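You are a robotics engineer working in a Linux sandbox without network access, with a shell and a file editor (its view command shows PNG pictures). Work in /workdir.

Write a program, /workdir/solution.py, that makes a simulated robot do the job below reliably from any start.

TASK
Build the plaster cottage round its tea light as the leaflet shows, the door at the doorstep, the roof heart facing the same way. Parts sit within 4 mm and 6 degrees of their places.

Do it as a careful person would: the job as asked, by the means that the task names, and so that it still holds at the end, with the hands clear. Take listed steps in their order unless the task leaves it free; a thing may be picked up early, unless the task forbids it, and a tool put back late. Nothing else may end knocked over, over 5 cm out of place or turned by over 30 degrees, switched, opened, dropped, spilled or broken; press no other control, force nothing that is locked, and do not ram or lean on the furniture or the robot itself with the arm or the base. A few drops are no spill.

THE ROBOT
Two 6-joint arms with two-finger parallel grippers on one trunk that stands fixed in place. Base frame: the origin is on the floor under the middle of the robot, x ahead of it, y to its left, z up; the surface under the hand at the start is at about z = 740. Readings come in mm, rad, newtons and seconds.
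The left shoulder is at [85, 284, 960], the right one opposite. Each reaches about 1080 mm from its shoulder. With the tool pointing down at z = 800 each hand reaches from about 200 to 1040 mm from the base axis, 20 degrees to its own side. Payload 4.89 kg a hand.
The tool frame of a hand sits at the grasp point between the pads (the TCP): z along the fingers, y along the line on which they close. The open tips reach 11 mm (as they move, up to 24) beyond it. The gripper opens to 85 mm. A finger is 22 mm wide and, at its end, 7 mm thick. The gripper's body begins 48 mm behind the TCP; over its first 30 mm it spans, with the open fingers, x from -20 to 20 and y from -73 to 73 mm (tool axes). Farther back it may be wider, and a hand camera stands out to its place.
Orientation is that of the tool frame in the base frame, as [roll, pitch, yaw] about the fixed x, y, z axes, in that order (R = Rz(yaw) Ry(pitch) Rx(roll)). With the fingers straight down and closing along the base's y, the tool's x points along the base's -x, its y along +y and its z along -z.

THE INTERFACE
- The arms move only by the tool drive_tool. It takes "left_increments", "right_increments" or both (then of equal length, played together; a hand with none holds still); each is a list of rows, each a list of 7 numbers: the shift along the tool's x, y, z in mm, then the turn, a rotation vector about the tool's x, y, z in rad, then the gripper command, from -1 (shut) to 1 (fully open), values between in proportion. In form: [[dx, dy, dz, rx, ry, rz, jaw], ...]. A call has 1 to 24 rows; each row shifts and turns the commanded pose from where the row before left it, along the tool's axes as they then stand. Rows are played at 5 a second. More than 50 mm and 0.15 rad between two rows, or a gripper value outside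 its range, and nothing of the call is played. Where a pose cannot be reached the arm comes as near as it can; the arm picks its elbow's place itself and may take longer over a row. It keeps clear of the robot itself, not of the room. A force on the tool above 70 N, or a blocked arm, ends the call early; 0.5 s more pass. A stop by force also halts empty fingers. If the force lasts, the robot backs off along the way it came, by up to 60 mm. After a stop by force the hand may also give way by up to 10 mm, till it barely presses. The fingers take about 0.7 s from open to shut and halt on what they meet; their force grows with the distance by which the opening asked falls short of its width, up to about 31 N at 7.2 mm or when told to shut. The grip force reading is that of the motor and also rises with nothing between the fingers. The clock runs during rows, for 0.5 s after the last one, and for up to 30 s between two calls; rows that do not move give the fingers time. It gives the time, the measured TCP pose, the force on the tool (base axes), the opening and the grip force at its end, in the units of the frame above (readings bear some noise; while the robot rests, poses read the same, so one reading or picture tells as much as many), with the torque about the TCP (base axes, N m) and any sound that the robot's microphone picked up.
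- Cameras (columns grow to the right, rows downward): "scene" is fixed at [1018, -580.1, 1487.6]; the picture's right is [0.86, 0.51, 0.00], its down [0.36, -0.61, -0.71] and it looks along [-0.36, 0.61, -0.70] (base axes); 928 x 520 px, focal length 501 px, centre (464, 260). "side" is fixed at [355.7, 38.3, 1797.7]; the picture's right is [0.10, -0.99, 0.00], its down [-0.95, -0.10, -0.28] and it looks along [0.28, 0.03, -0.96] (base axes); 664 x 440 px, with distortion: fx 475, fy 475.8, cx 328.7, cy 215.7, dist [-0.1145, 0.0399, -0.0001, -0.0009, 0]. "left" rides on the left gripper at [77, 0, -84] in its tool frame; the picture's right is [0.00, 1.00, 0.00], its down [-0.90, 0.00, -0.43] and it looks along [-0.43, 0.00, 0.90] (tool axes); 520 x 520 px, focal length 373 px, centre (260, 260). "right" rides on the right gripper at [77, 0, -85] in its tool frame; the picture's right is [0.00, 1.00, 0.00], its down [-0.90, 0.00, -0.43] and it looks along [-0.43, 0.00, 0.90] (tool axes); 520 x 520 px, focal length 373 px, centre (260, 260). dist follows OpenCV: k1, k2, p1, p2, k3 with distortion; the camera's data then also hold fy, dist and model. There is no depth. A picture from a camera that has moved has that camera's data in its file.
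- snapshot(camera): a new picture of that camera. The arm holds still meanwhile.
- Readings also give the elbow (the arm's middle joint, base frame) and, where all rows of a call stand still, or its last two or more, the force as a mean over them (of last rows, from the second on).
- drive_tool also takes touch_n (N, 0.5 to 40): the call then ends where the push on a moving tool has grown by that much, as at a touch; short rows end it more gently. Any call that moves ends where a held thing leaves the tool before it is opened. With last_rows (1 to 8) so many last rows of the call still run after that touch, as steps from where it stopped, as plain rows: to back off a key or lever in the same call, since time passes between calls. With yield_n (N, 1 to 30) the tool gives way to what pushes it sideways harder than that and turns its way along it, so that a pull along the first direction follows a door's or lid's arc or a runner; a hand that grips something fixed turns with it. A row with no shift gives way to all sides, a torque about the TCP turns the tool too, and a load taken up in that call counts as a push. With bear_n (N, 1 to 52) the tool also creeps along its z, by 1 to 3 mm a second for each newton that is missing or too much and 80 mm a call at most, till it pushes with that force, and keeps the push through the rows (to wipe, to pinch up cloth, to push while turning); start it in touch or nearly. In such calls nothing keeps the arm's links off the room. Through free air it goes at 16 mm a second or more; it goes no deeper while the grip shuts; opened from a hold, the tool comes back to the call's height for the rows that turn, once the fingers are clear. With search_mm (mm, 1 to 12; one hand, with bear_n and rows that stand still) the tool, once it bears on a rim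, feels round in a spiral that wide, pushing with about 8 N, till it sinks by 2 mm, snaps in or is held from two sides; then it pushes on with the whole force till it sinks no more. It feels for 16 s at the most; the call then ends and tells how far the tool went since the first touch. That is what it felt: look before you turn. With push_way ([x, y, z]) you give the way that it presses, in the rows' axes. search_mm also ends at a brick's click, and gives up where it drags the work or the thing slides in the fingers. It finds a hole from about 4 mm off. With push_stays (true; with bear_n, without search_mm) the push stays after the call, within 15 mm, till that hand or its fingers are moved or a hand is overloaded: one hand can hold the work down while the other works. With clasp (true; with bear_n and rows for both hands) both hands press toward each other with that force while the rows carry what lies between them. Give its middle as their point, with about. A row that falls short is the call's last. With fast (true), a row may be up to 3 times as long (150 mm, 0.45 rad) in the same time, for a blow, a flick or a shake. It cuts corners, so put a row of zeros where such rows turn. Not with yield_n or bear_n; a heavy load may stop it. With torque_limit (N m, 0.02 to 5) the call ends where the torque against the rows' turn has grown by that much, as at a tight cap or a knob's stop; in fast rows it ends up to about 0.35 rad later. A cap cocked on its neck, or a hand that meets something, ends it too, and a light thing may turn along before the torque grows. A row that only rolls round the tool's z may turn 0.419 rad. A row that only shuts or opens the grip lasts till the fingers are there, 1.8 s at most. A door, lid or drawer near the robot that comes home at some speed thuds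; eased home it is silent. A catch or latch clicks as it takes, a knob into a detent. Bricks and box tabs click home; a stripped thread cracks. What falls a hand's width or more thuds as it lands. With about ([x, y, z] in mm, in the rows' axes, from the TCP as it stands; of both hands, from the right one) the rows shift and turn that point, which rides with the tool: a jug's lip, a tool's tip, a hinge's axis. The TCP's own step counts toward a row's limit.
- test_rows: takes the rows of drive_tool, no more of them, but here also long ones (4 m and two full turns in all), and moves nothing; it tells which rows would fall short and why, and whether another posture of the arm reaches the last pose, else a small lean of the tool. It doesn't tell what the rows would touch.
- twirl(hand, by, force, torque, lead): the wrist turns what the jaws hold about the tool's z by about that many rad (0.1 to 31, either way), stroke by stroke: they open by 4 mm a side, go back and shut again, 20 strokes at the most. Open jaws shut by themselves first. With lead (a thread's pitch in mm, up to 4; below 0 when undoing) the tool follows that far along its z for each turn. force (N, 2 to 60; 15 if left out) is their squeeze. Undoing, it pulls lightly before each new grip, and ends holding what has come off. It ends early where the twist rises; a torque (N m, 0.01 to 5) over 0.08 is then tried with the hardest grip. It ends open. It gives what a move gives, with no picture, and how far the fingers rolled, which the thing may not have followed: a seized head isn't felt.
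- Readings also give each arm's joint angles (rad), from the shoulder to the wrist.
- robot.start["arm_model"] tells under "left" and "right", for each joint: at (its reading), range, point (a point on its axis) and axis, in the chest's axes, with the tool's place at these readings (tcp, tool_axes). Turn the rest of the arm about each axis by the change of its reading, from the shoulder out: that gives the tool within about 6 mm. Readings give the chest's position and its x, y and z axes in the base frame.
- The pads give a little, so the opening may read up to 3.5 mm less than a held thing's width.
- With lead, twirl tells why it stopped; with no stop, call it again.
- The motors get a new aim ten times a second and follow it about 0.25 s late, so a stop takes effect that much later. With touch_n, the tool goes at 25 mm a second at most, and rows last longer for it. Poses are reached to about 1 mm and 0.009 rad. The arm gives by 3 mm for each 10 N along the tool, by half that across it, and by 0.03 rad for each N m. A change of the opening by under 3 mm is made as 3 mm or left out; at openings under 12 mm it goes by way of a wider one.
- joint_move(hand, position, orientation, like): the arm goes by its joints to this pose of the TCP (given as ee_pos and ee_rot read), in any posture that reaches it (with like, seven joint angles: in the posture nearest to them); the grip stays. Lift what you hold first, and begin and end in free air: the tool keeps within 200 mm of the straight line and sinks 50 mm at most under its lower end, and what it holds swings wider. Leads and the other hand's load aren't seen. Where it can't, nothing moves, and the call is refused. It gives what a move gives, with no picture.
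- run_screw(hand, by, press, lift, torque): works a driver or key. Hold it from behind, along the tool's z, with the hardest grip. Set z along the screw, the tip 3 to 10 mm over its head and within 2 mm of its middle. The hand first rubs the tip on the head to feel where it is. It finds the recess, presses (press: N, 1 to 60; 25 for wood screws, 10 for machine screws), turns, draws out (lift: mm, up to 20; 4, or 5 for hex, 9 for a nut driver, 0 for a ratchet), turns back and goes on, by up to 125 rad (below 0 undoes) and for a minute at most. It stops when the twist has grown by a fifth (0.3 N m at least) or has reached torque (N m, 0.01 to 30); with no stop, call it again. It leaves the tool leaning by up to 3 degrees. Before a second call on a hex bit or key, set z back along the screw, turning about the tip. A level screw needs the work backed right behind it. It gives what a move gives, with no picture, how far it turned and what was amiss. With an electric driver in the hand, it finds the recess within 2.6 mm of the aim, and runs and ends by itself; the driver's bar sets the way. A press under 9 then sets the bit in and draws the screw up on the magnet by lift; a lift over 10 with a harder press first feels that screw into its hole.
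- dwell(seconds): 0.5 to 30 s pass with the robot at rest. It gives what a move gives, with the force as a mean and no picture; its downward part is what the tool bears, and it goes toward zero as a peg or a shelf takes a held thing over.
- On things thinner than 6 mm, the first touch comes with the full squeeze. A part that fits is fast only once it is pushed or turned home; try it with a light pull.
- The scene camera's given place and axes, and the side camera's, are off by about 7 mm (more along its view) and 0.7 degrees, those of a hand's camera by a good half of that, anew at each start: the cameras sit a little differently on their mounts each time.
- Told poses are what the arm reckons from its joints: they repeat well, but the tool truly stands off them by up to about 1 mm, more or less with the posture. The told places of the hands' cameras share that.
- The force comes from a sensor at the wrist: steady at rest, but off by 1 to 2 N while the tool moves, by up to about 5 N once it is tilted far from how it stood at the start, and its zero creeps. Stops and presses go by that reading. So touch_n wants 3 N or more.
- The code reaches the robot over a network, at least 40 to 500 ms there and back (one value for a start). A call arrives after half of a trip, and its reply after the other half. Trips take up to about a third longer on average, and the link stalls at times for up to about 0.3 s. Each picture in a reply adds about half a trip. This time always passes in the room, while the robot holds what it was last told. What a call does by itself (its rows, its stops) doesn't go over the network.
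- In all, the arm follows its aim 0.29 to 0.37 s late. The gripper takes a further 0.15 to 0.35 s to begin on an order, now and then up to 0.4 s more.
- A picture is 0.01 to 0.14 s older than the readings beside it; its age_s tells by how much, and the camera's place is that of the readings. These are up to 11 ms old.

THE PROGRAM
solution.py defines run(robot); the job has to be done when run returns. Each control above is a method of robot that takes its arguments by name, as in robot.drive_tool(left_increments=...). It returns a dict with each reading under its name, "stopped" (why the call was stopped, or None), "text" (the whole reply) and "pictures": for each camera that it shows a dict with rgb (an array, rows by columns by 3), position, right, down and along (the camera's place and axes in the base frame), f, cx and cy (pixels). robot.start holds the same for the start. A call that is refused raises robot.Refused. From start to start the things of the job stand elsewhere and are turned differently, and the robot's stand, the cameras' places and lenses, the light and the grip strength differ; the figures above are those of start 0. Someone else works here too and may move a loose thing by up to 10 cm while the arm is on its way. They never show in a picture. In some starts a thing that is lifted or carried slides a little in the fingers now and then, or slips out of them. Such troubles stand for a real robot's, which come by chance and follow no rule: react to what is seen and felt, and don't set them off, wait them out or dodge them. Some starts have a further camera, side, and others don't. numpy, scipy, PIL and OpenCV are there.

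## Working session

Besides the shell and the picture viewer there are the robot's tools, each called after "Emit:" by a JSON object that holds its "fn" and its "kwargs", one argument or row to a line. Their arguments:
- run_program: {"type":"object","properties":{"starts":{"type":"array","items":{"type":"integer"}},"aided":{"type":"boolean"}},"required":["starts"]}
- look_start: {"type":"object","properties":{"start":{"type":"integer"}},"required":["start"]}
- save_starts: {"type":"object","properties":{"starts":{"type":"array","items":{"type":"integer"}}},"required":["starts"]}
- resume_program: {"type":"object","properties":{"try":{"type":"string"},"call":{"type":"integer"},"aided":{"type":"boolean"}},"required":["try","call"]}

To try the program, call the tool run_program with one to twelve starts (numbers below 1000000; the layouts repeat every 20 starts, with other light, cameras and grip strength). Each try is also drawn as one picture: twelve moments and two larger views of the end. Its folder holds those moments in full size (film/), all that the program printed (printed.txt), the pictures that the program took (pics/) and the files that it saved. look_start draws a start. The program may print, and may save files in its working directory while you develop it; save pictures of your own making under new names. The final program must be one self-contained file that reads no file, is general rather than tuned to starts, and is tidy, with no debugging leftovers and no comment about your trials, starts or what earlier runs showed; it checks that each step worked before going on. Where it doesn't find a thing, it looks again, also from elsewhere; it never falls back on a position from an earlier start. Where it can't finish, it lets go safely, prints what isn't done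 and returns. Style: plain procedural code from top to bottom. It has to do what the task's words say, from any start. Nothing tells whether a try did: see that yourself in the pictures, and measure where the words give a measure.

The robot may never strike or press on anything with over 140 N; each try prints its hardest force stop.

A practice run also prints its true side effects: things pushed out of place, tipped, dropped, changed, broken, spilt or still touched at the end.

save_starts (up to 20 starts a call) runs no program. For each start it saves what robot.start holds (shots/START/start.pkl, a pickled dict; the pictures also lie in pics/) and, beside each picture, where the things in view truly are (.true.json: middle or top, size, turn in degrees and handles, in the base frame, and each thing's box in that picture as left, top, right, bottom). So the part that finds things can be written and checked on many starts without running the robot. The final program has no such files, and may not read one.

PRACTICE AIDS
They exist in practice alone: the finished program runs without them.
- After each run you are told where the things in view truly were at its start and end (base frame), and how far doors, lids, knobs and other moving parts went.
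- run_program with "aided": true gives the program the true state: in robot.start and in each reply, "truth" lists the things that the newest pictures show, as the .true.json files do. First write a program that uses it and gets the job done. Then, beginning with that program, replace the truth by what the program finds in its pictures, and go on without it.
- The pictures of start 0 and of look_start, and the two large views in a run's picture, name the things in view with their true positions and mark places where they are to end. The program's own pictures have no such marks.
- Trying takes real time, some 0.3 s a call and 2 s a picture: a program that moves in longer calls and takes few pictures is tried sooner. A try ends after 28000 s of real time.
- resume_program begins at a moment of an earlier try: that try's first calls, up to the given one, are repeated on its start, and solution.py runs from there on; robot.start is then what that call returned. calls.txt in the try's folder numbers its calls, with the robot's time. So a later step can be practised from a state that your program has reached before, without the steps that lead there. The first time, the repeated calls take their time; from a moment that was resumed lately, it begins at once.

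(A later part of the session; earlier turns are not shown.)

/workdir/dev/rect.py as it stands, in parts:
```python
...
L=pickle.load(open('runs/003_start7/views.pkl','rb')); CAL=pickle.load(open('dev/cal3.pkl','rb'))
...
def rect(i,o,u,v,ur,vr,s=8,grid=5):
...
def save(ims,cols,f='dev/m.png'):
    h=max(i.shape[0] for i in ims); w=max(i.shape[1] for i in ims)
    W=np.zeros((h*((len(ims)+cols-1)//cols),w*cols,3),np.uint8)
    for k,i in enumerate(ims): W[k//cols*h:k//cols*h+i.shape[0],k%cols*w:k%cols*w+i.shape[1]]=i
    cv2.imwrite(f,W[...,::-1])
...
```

View /workdir/dev/m.png

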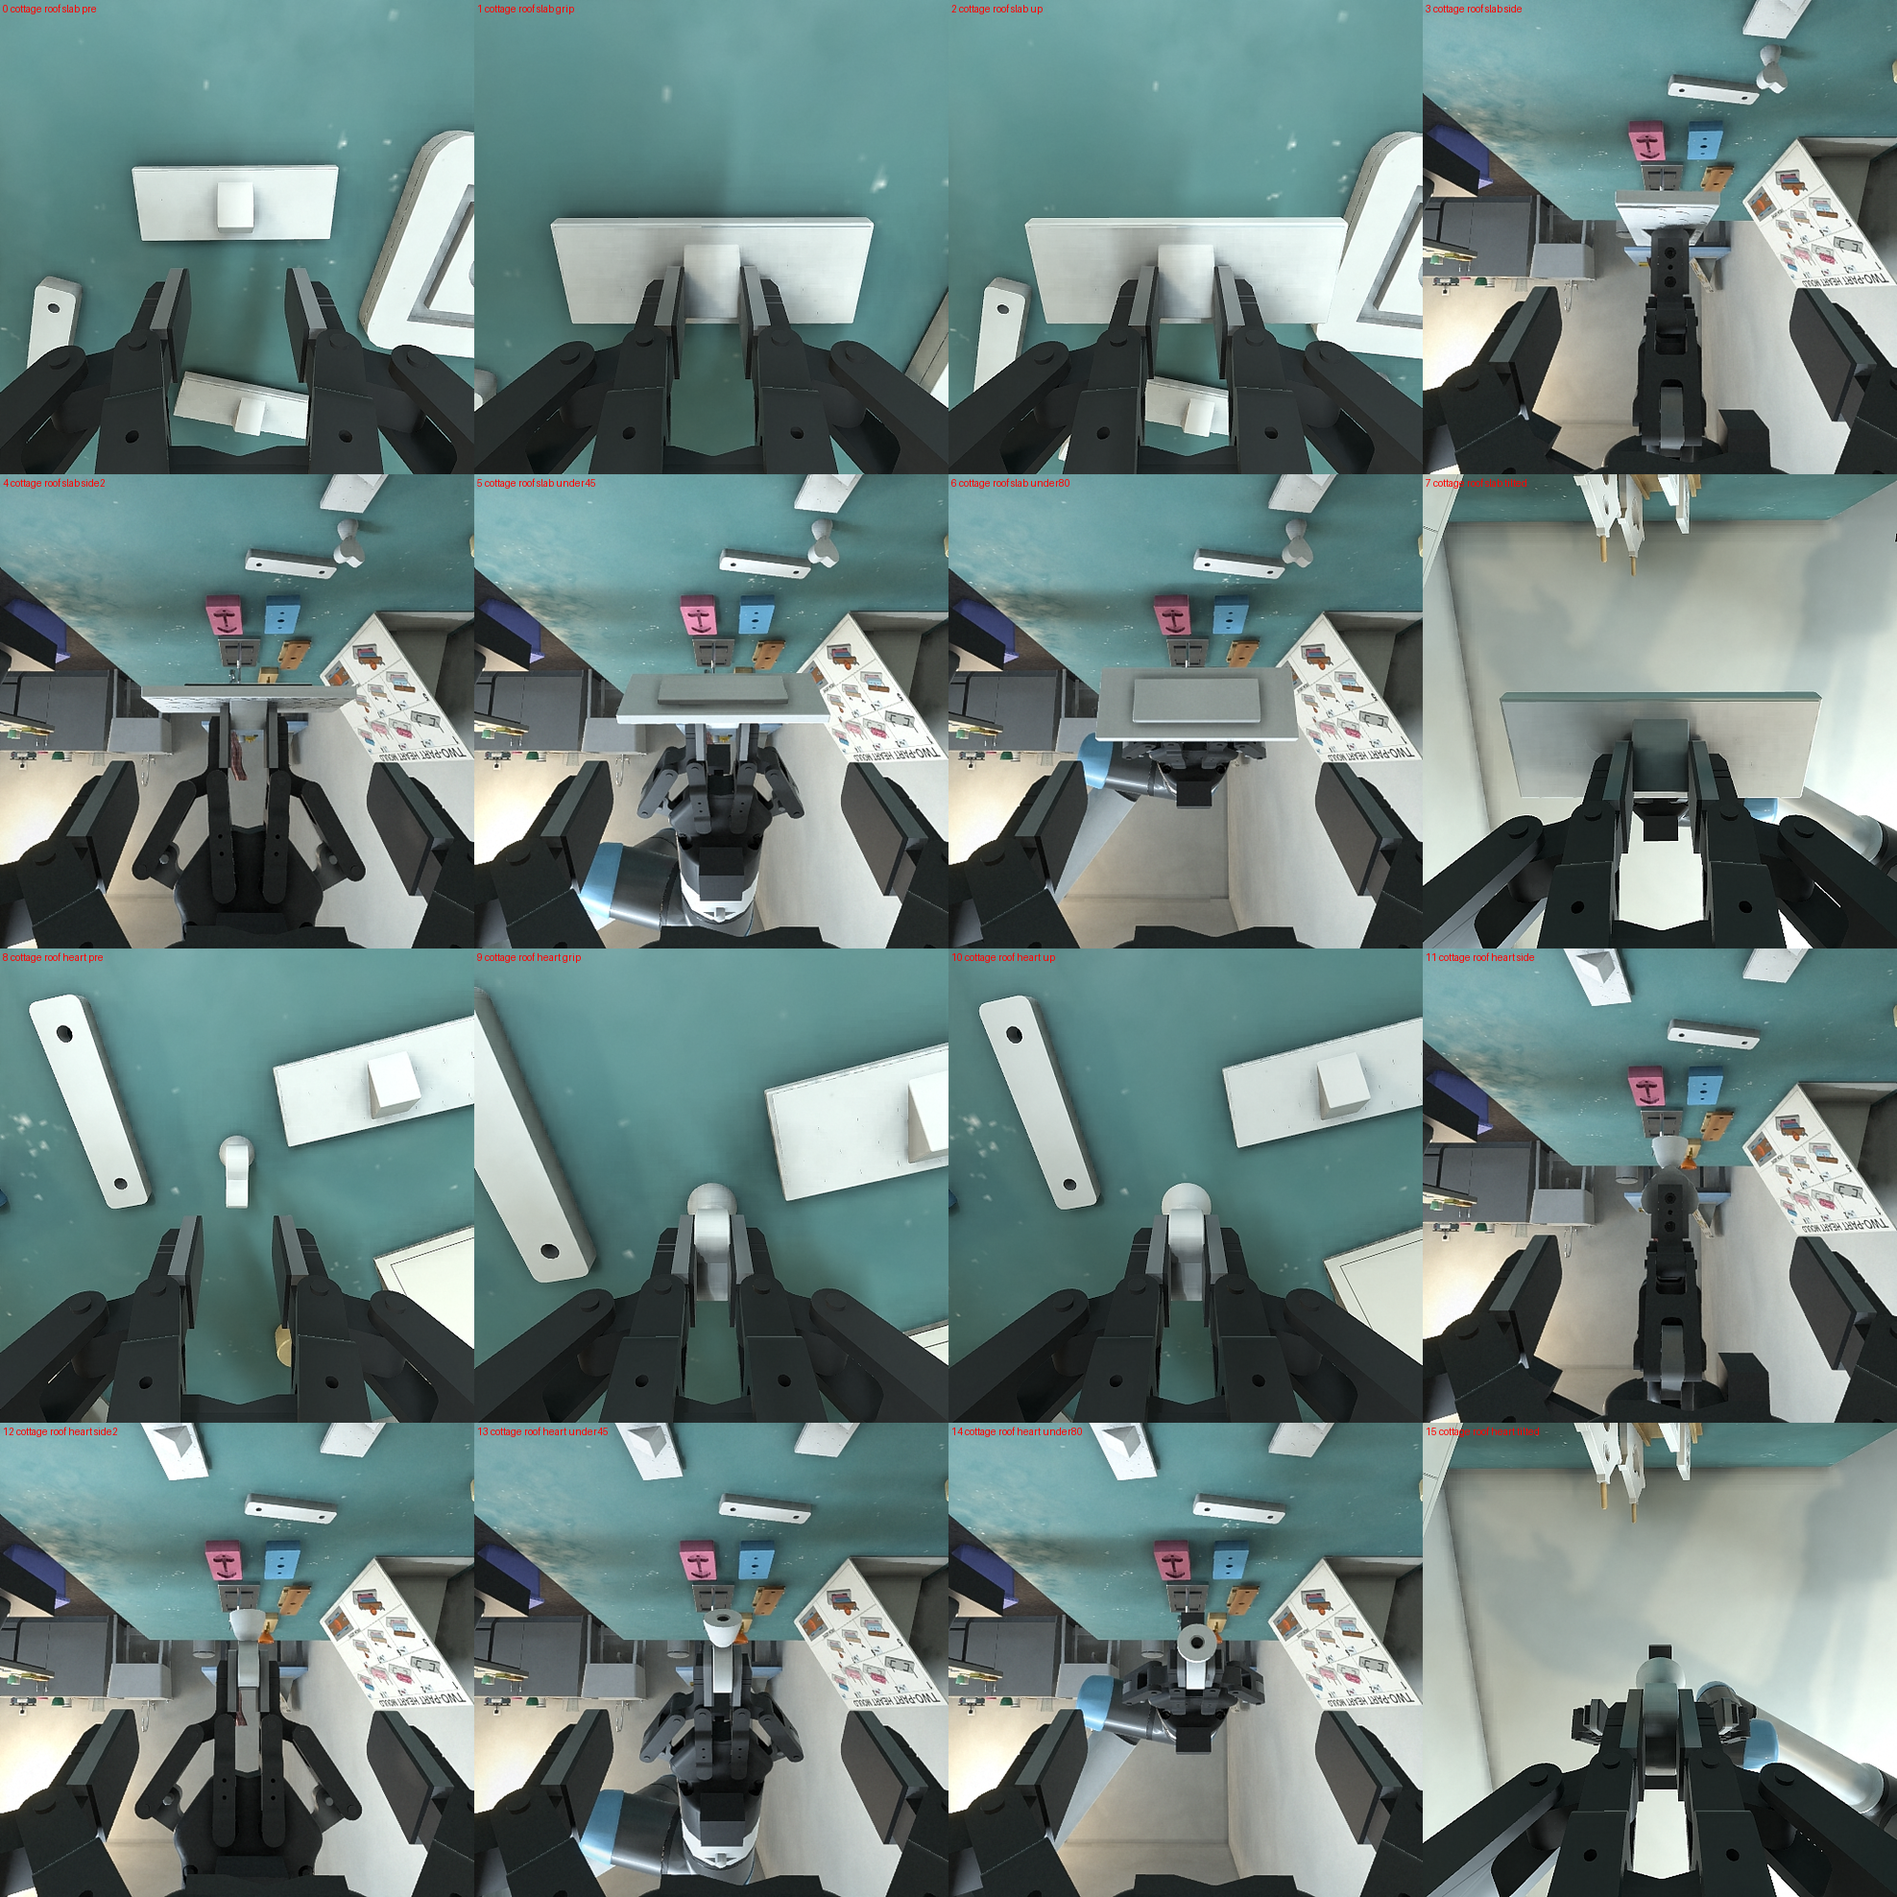

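View /workdir/dev/m2.png

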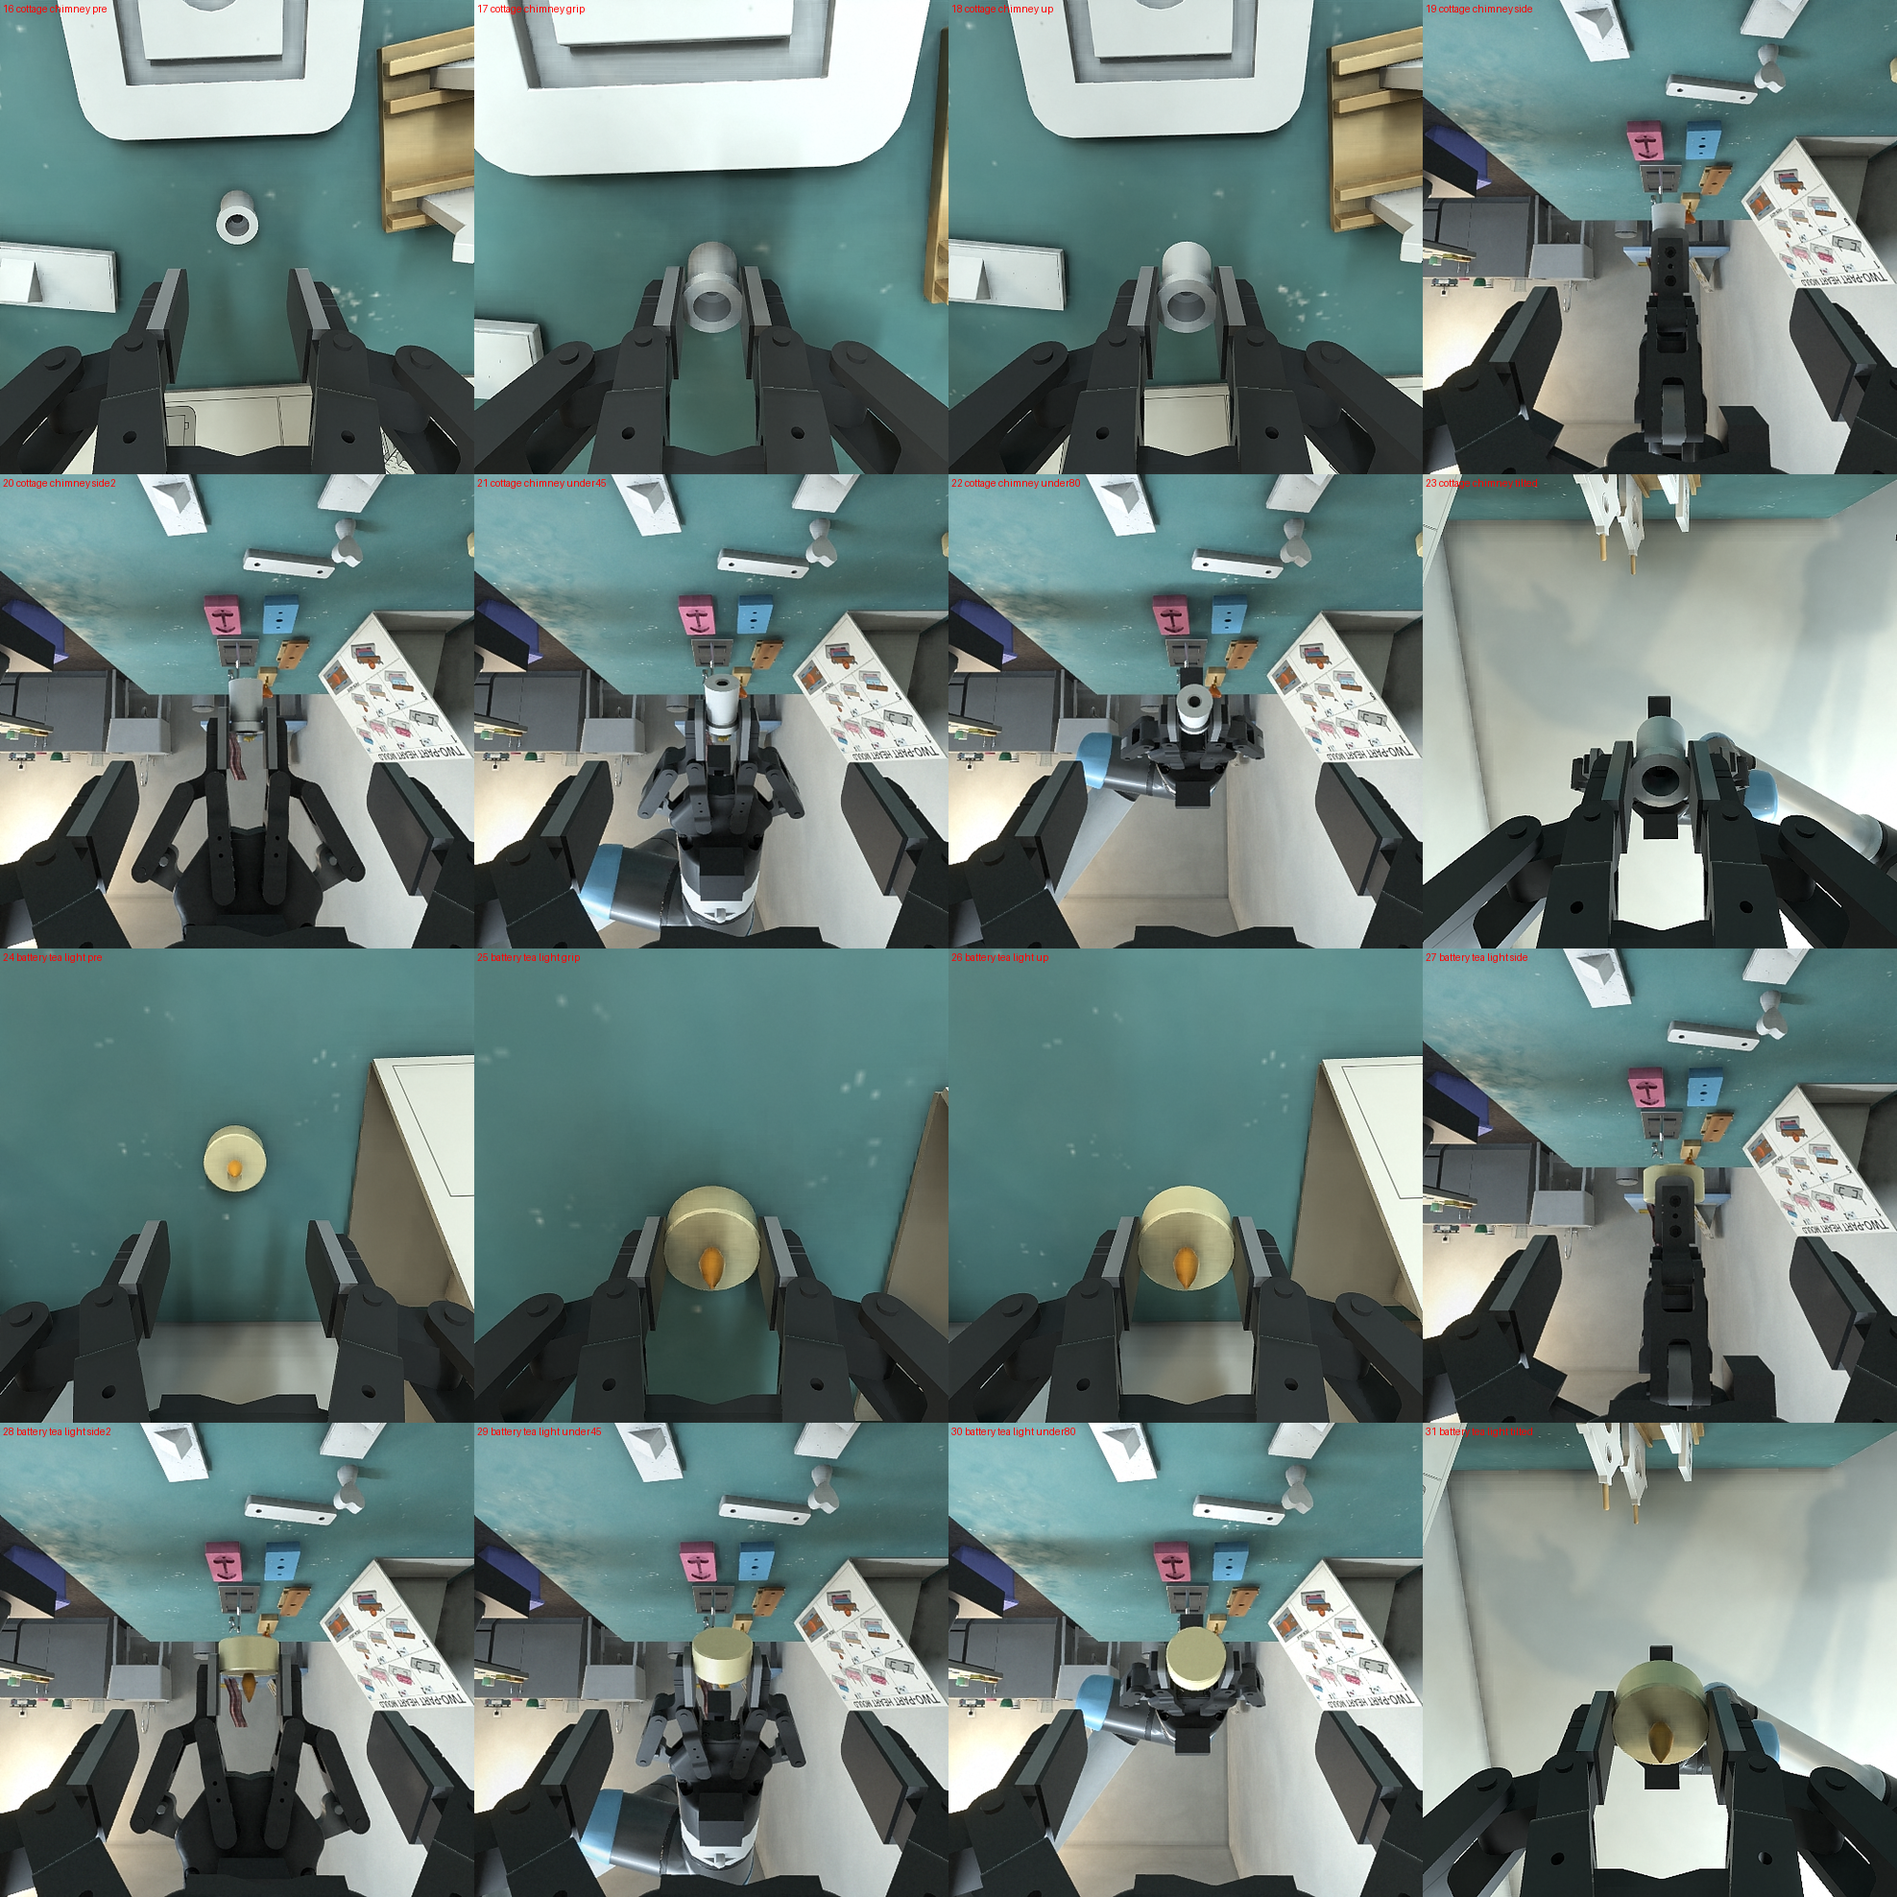

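View /workdir/dev/m3.png

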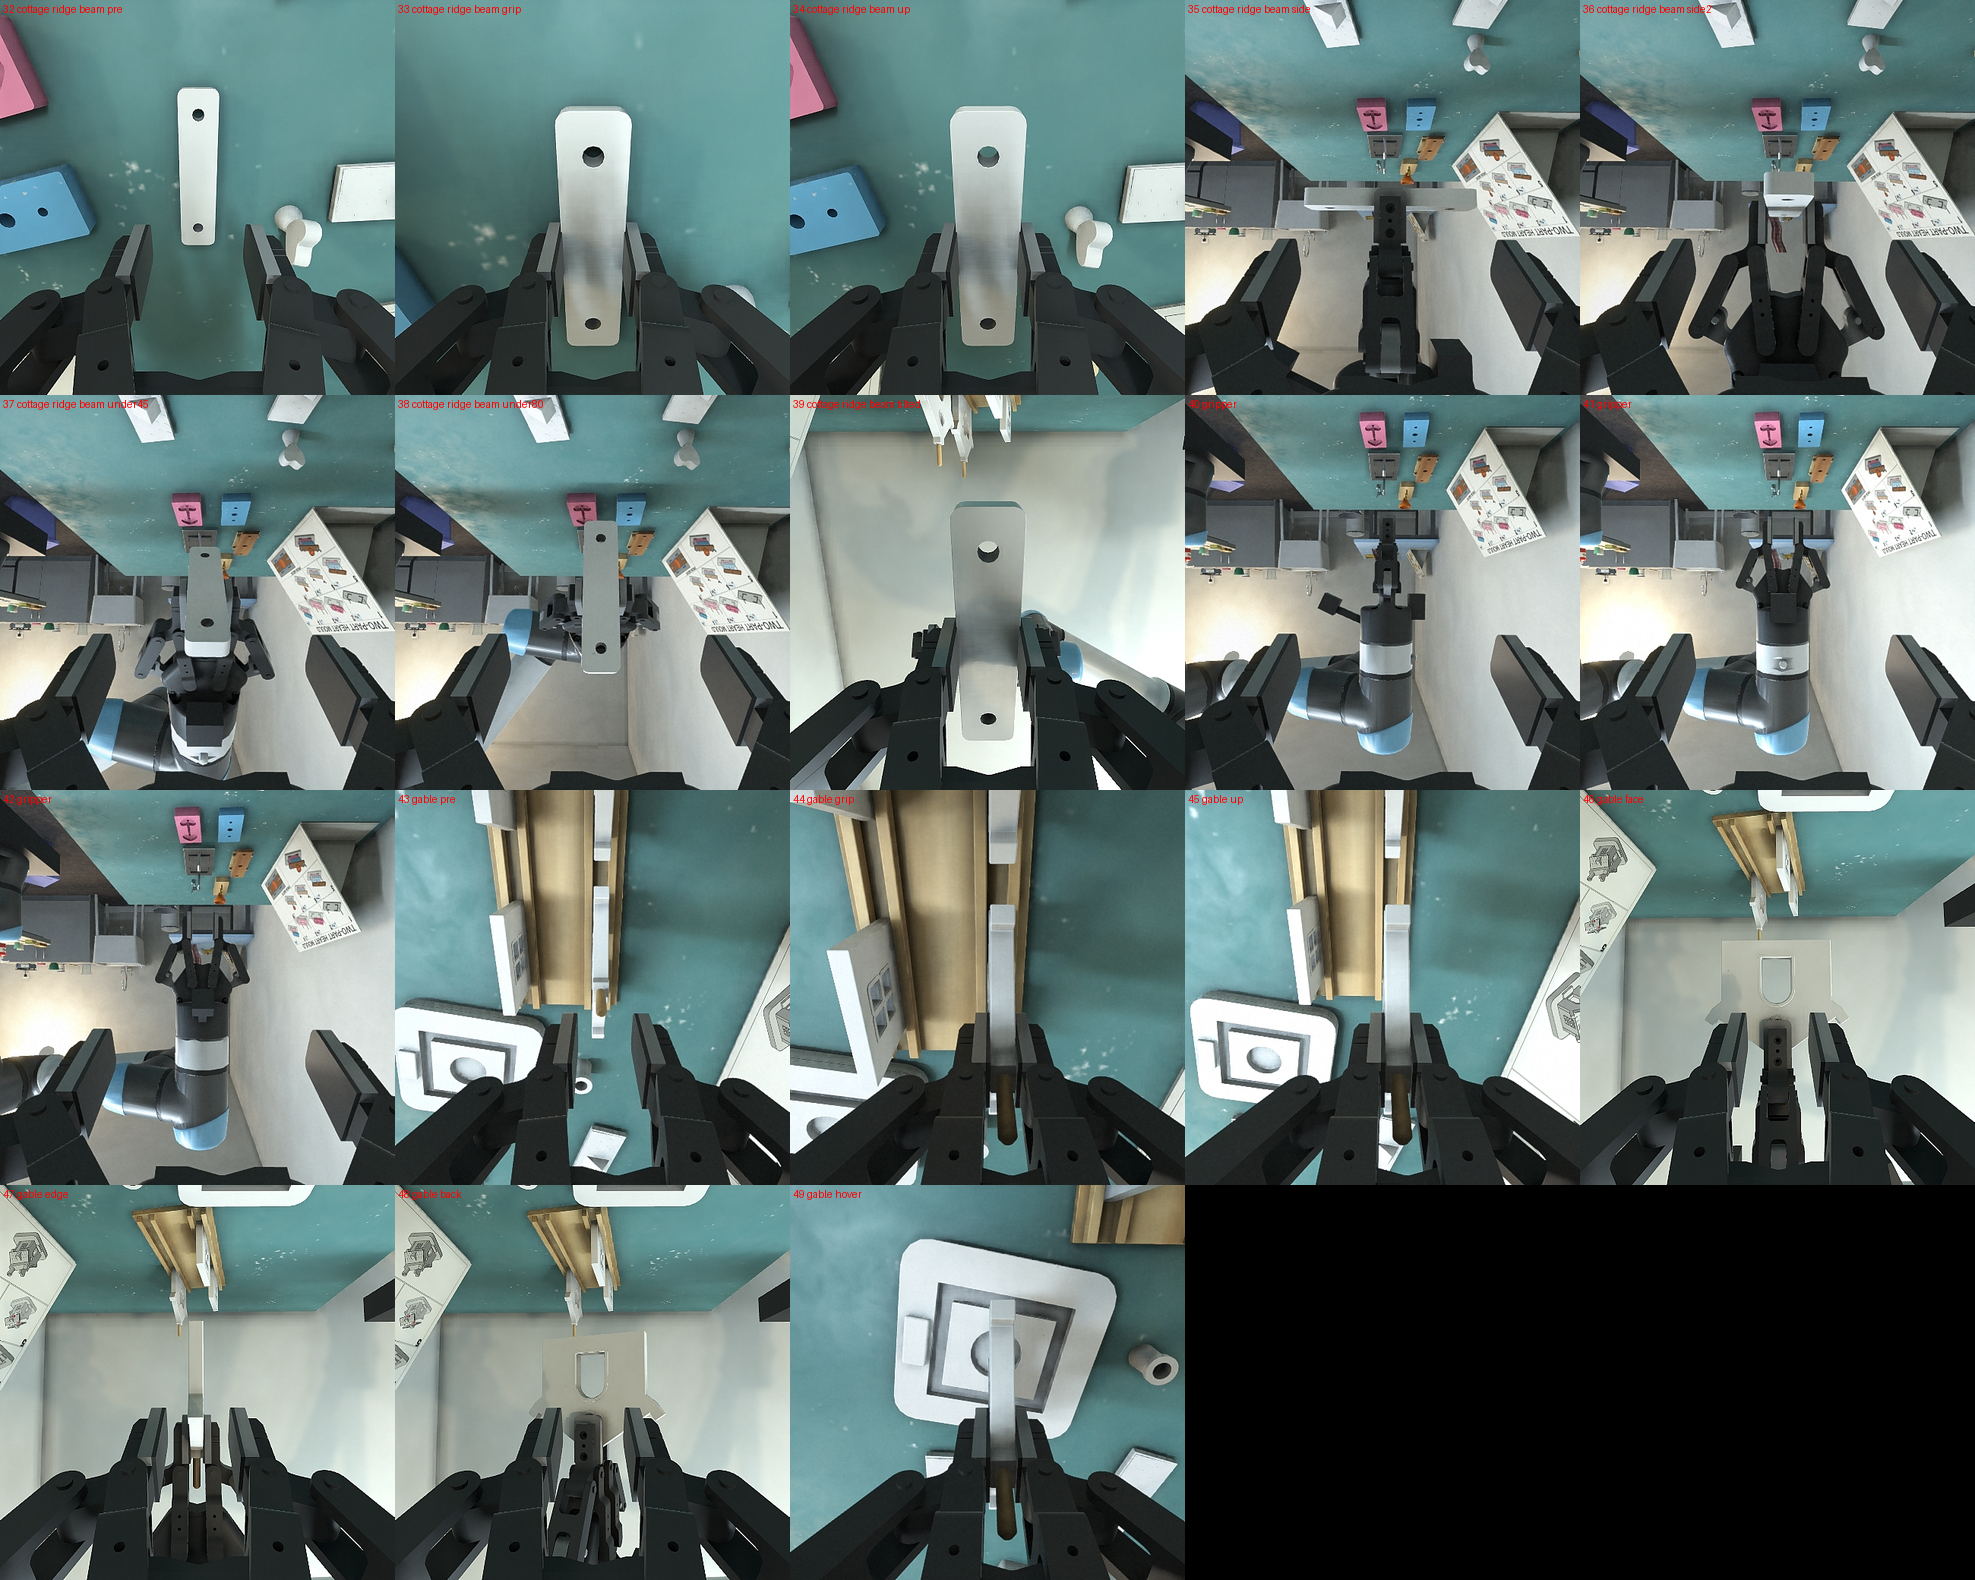

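```bash
cd /workdir; cat > dev/r5.py <<'E'
import sys; sys.path.insert(0,'dev')
import rect as Q, pickle, numpy as np
from scipy.spatial.transform import Rotation as Rot
Q.L[:]=pickle.load(open('runs/005_start7/views.pkl','rb')); L=Q.L
def tool(i,h):
    r=L[i]['r']; return np.array(r[h+'_ee_pos']),Rot.from_euler('xyz',r[h+'_ee_rot']).as_matrix()
ims=[]
def plane(i,h,depth,ur,vr,s):
    p,R=tool(i,h); ims.append(Q.rect(i,p+R[:,2]*depth,R[:,1],R[:,0],ur,vr,s))
plane(6,'right',37.83,(-70,70),(-35,35),7)
plane(5,'right',37.83,(-70,70),(-35,35),7)
plane(6,'right',32.83,(-70,70),(-35,35),7)
plane(5,'right',32.83,(-70,70),(-35,35),7)
p,R=tool(4,'right'); ims.append(Q.rect(4,p-R[:,0]*27,R[:,1],-R[:,2],(-70,70),(-45,25),7))
p,R=tool(3,'right'); ims.append(Q.rect(3,p+R[:,1]*62,R[:,0],-R[:,2],(-70,70),(-45,25),7))
Q.save(ims,2)
ims=[]
plane(14,'right',50.64,(-20,20),(-20,20),12)
plane(13,'right',50.64,(-20,20),(-20,20),12)
plane(22,'right',42.2,(-20,20),(-20,20),12)
plane(21,'right',42.2,(-20,20),(-20,20),12)
p,R=tool(12,'right'); ims.append(Q.rect(12,p+R[:,2]*50.64,R[:,1],-R[:,2],(-20,20),(-5,35),12))
p,R=tool(11,'right'); ims.append(Q.rect(11,p+R[:,2]*50.64,R[:,0],-R[:,2],(-20,20),(-5,35),12))
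p,R=tool(20,'right'); ims.append(Q.rect(20,p+R[:,2]*42.2,R[:,1],-R[:,2],(-20,20),(-5,35),12))
p,R=tool(28,'right'); ims.append(Q.rect(28,p+R[:,2]*32.9,R[:,1],-R[:,2],(-20,20),(-2,38),12))
plane(38,'right',25.9,(-20,20),(25,65),12)
plane(38,'right',25.9,(-20,20),(-65,-25),12)
plane(30,'right',32.9,(-20,20),(-20,20),12)
p,R=tool(47,'left'); ims.append(Q.rect(47,p+R[:,2]*90+R[:,0]*45,R[:,1],-R[:,2],(-20,20),(-10,30),12))
Q.save(ims,4,'dev/m2.png')
E
python3 dev/r5.py
```

```text
(no output)
```

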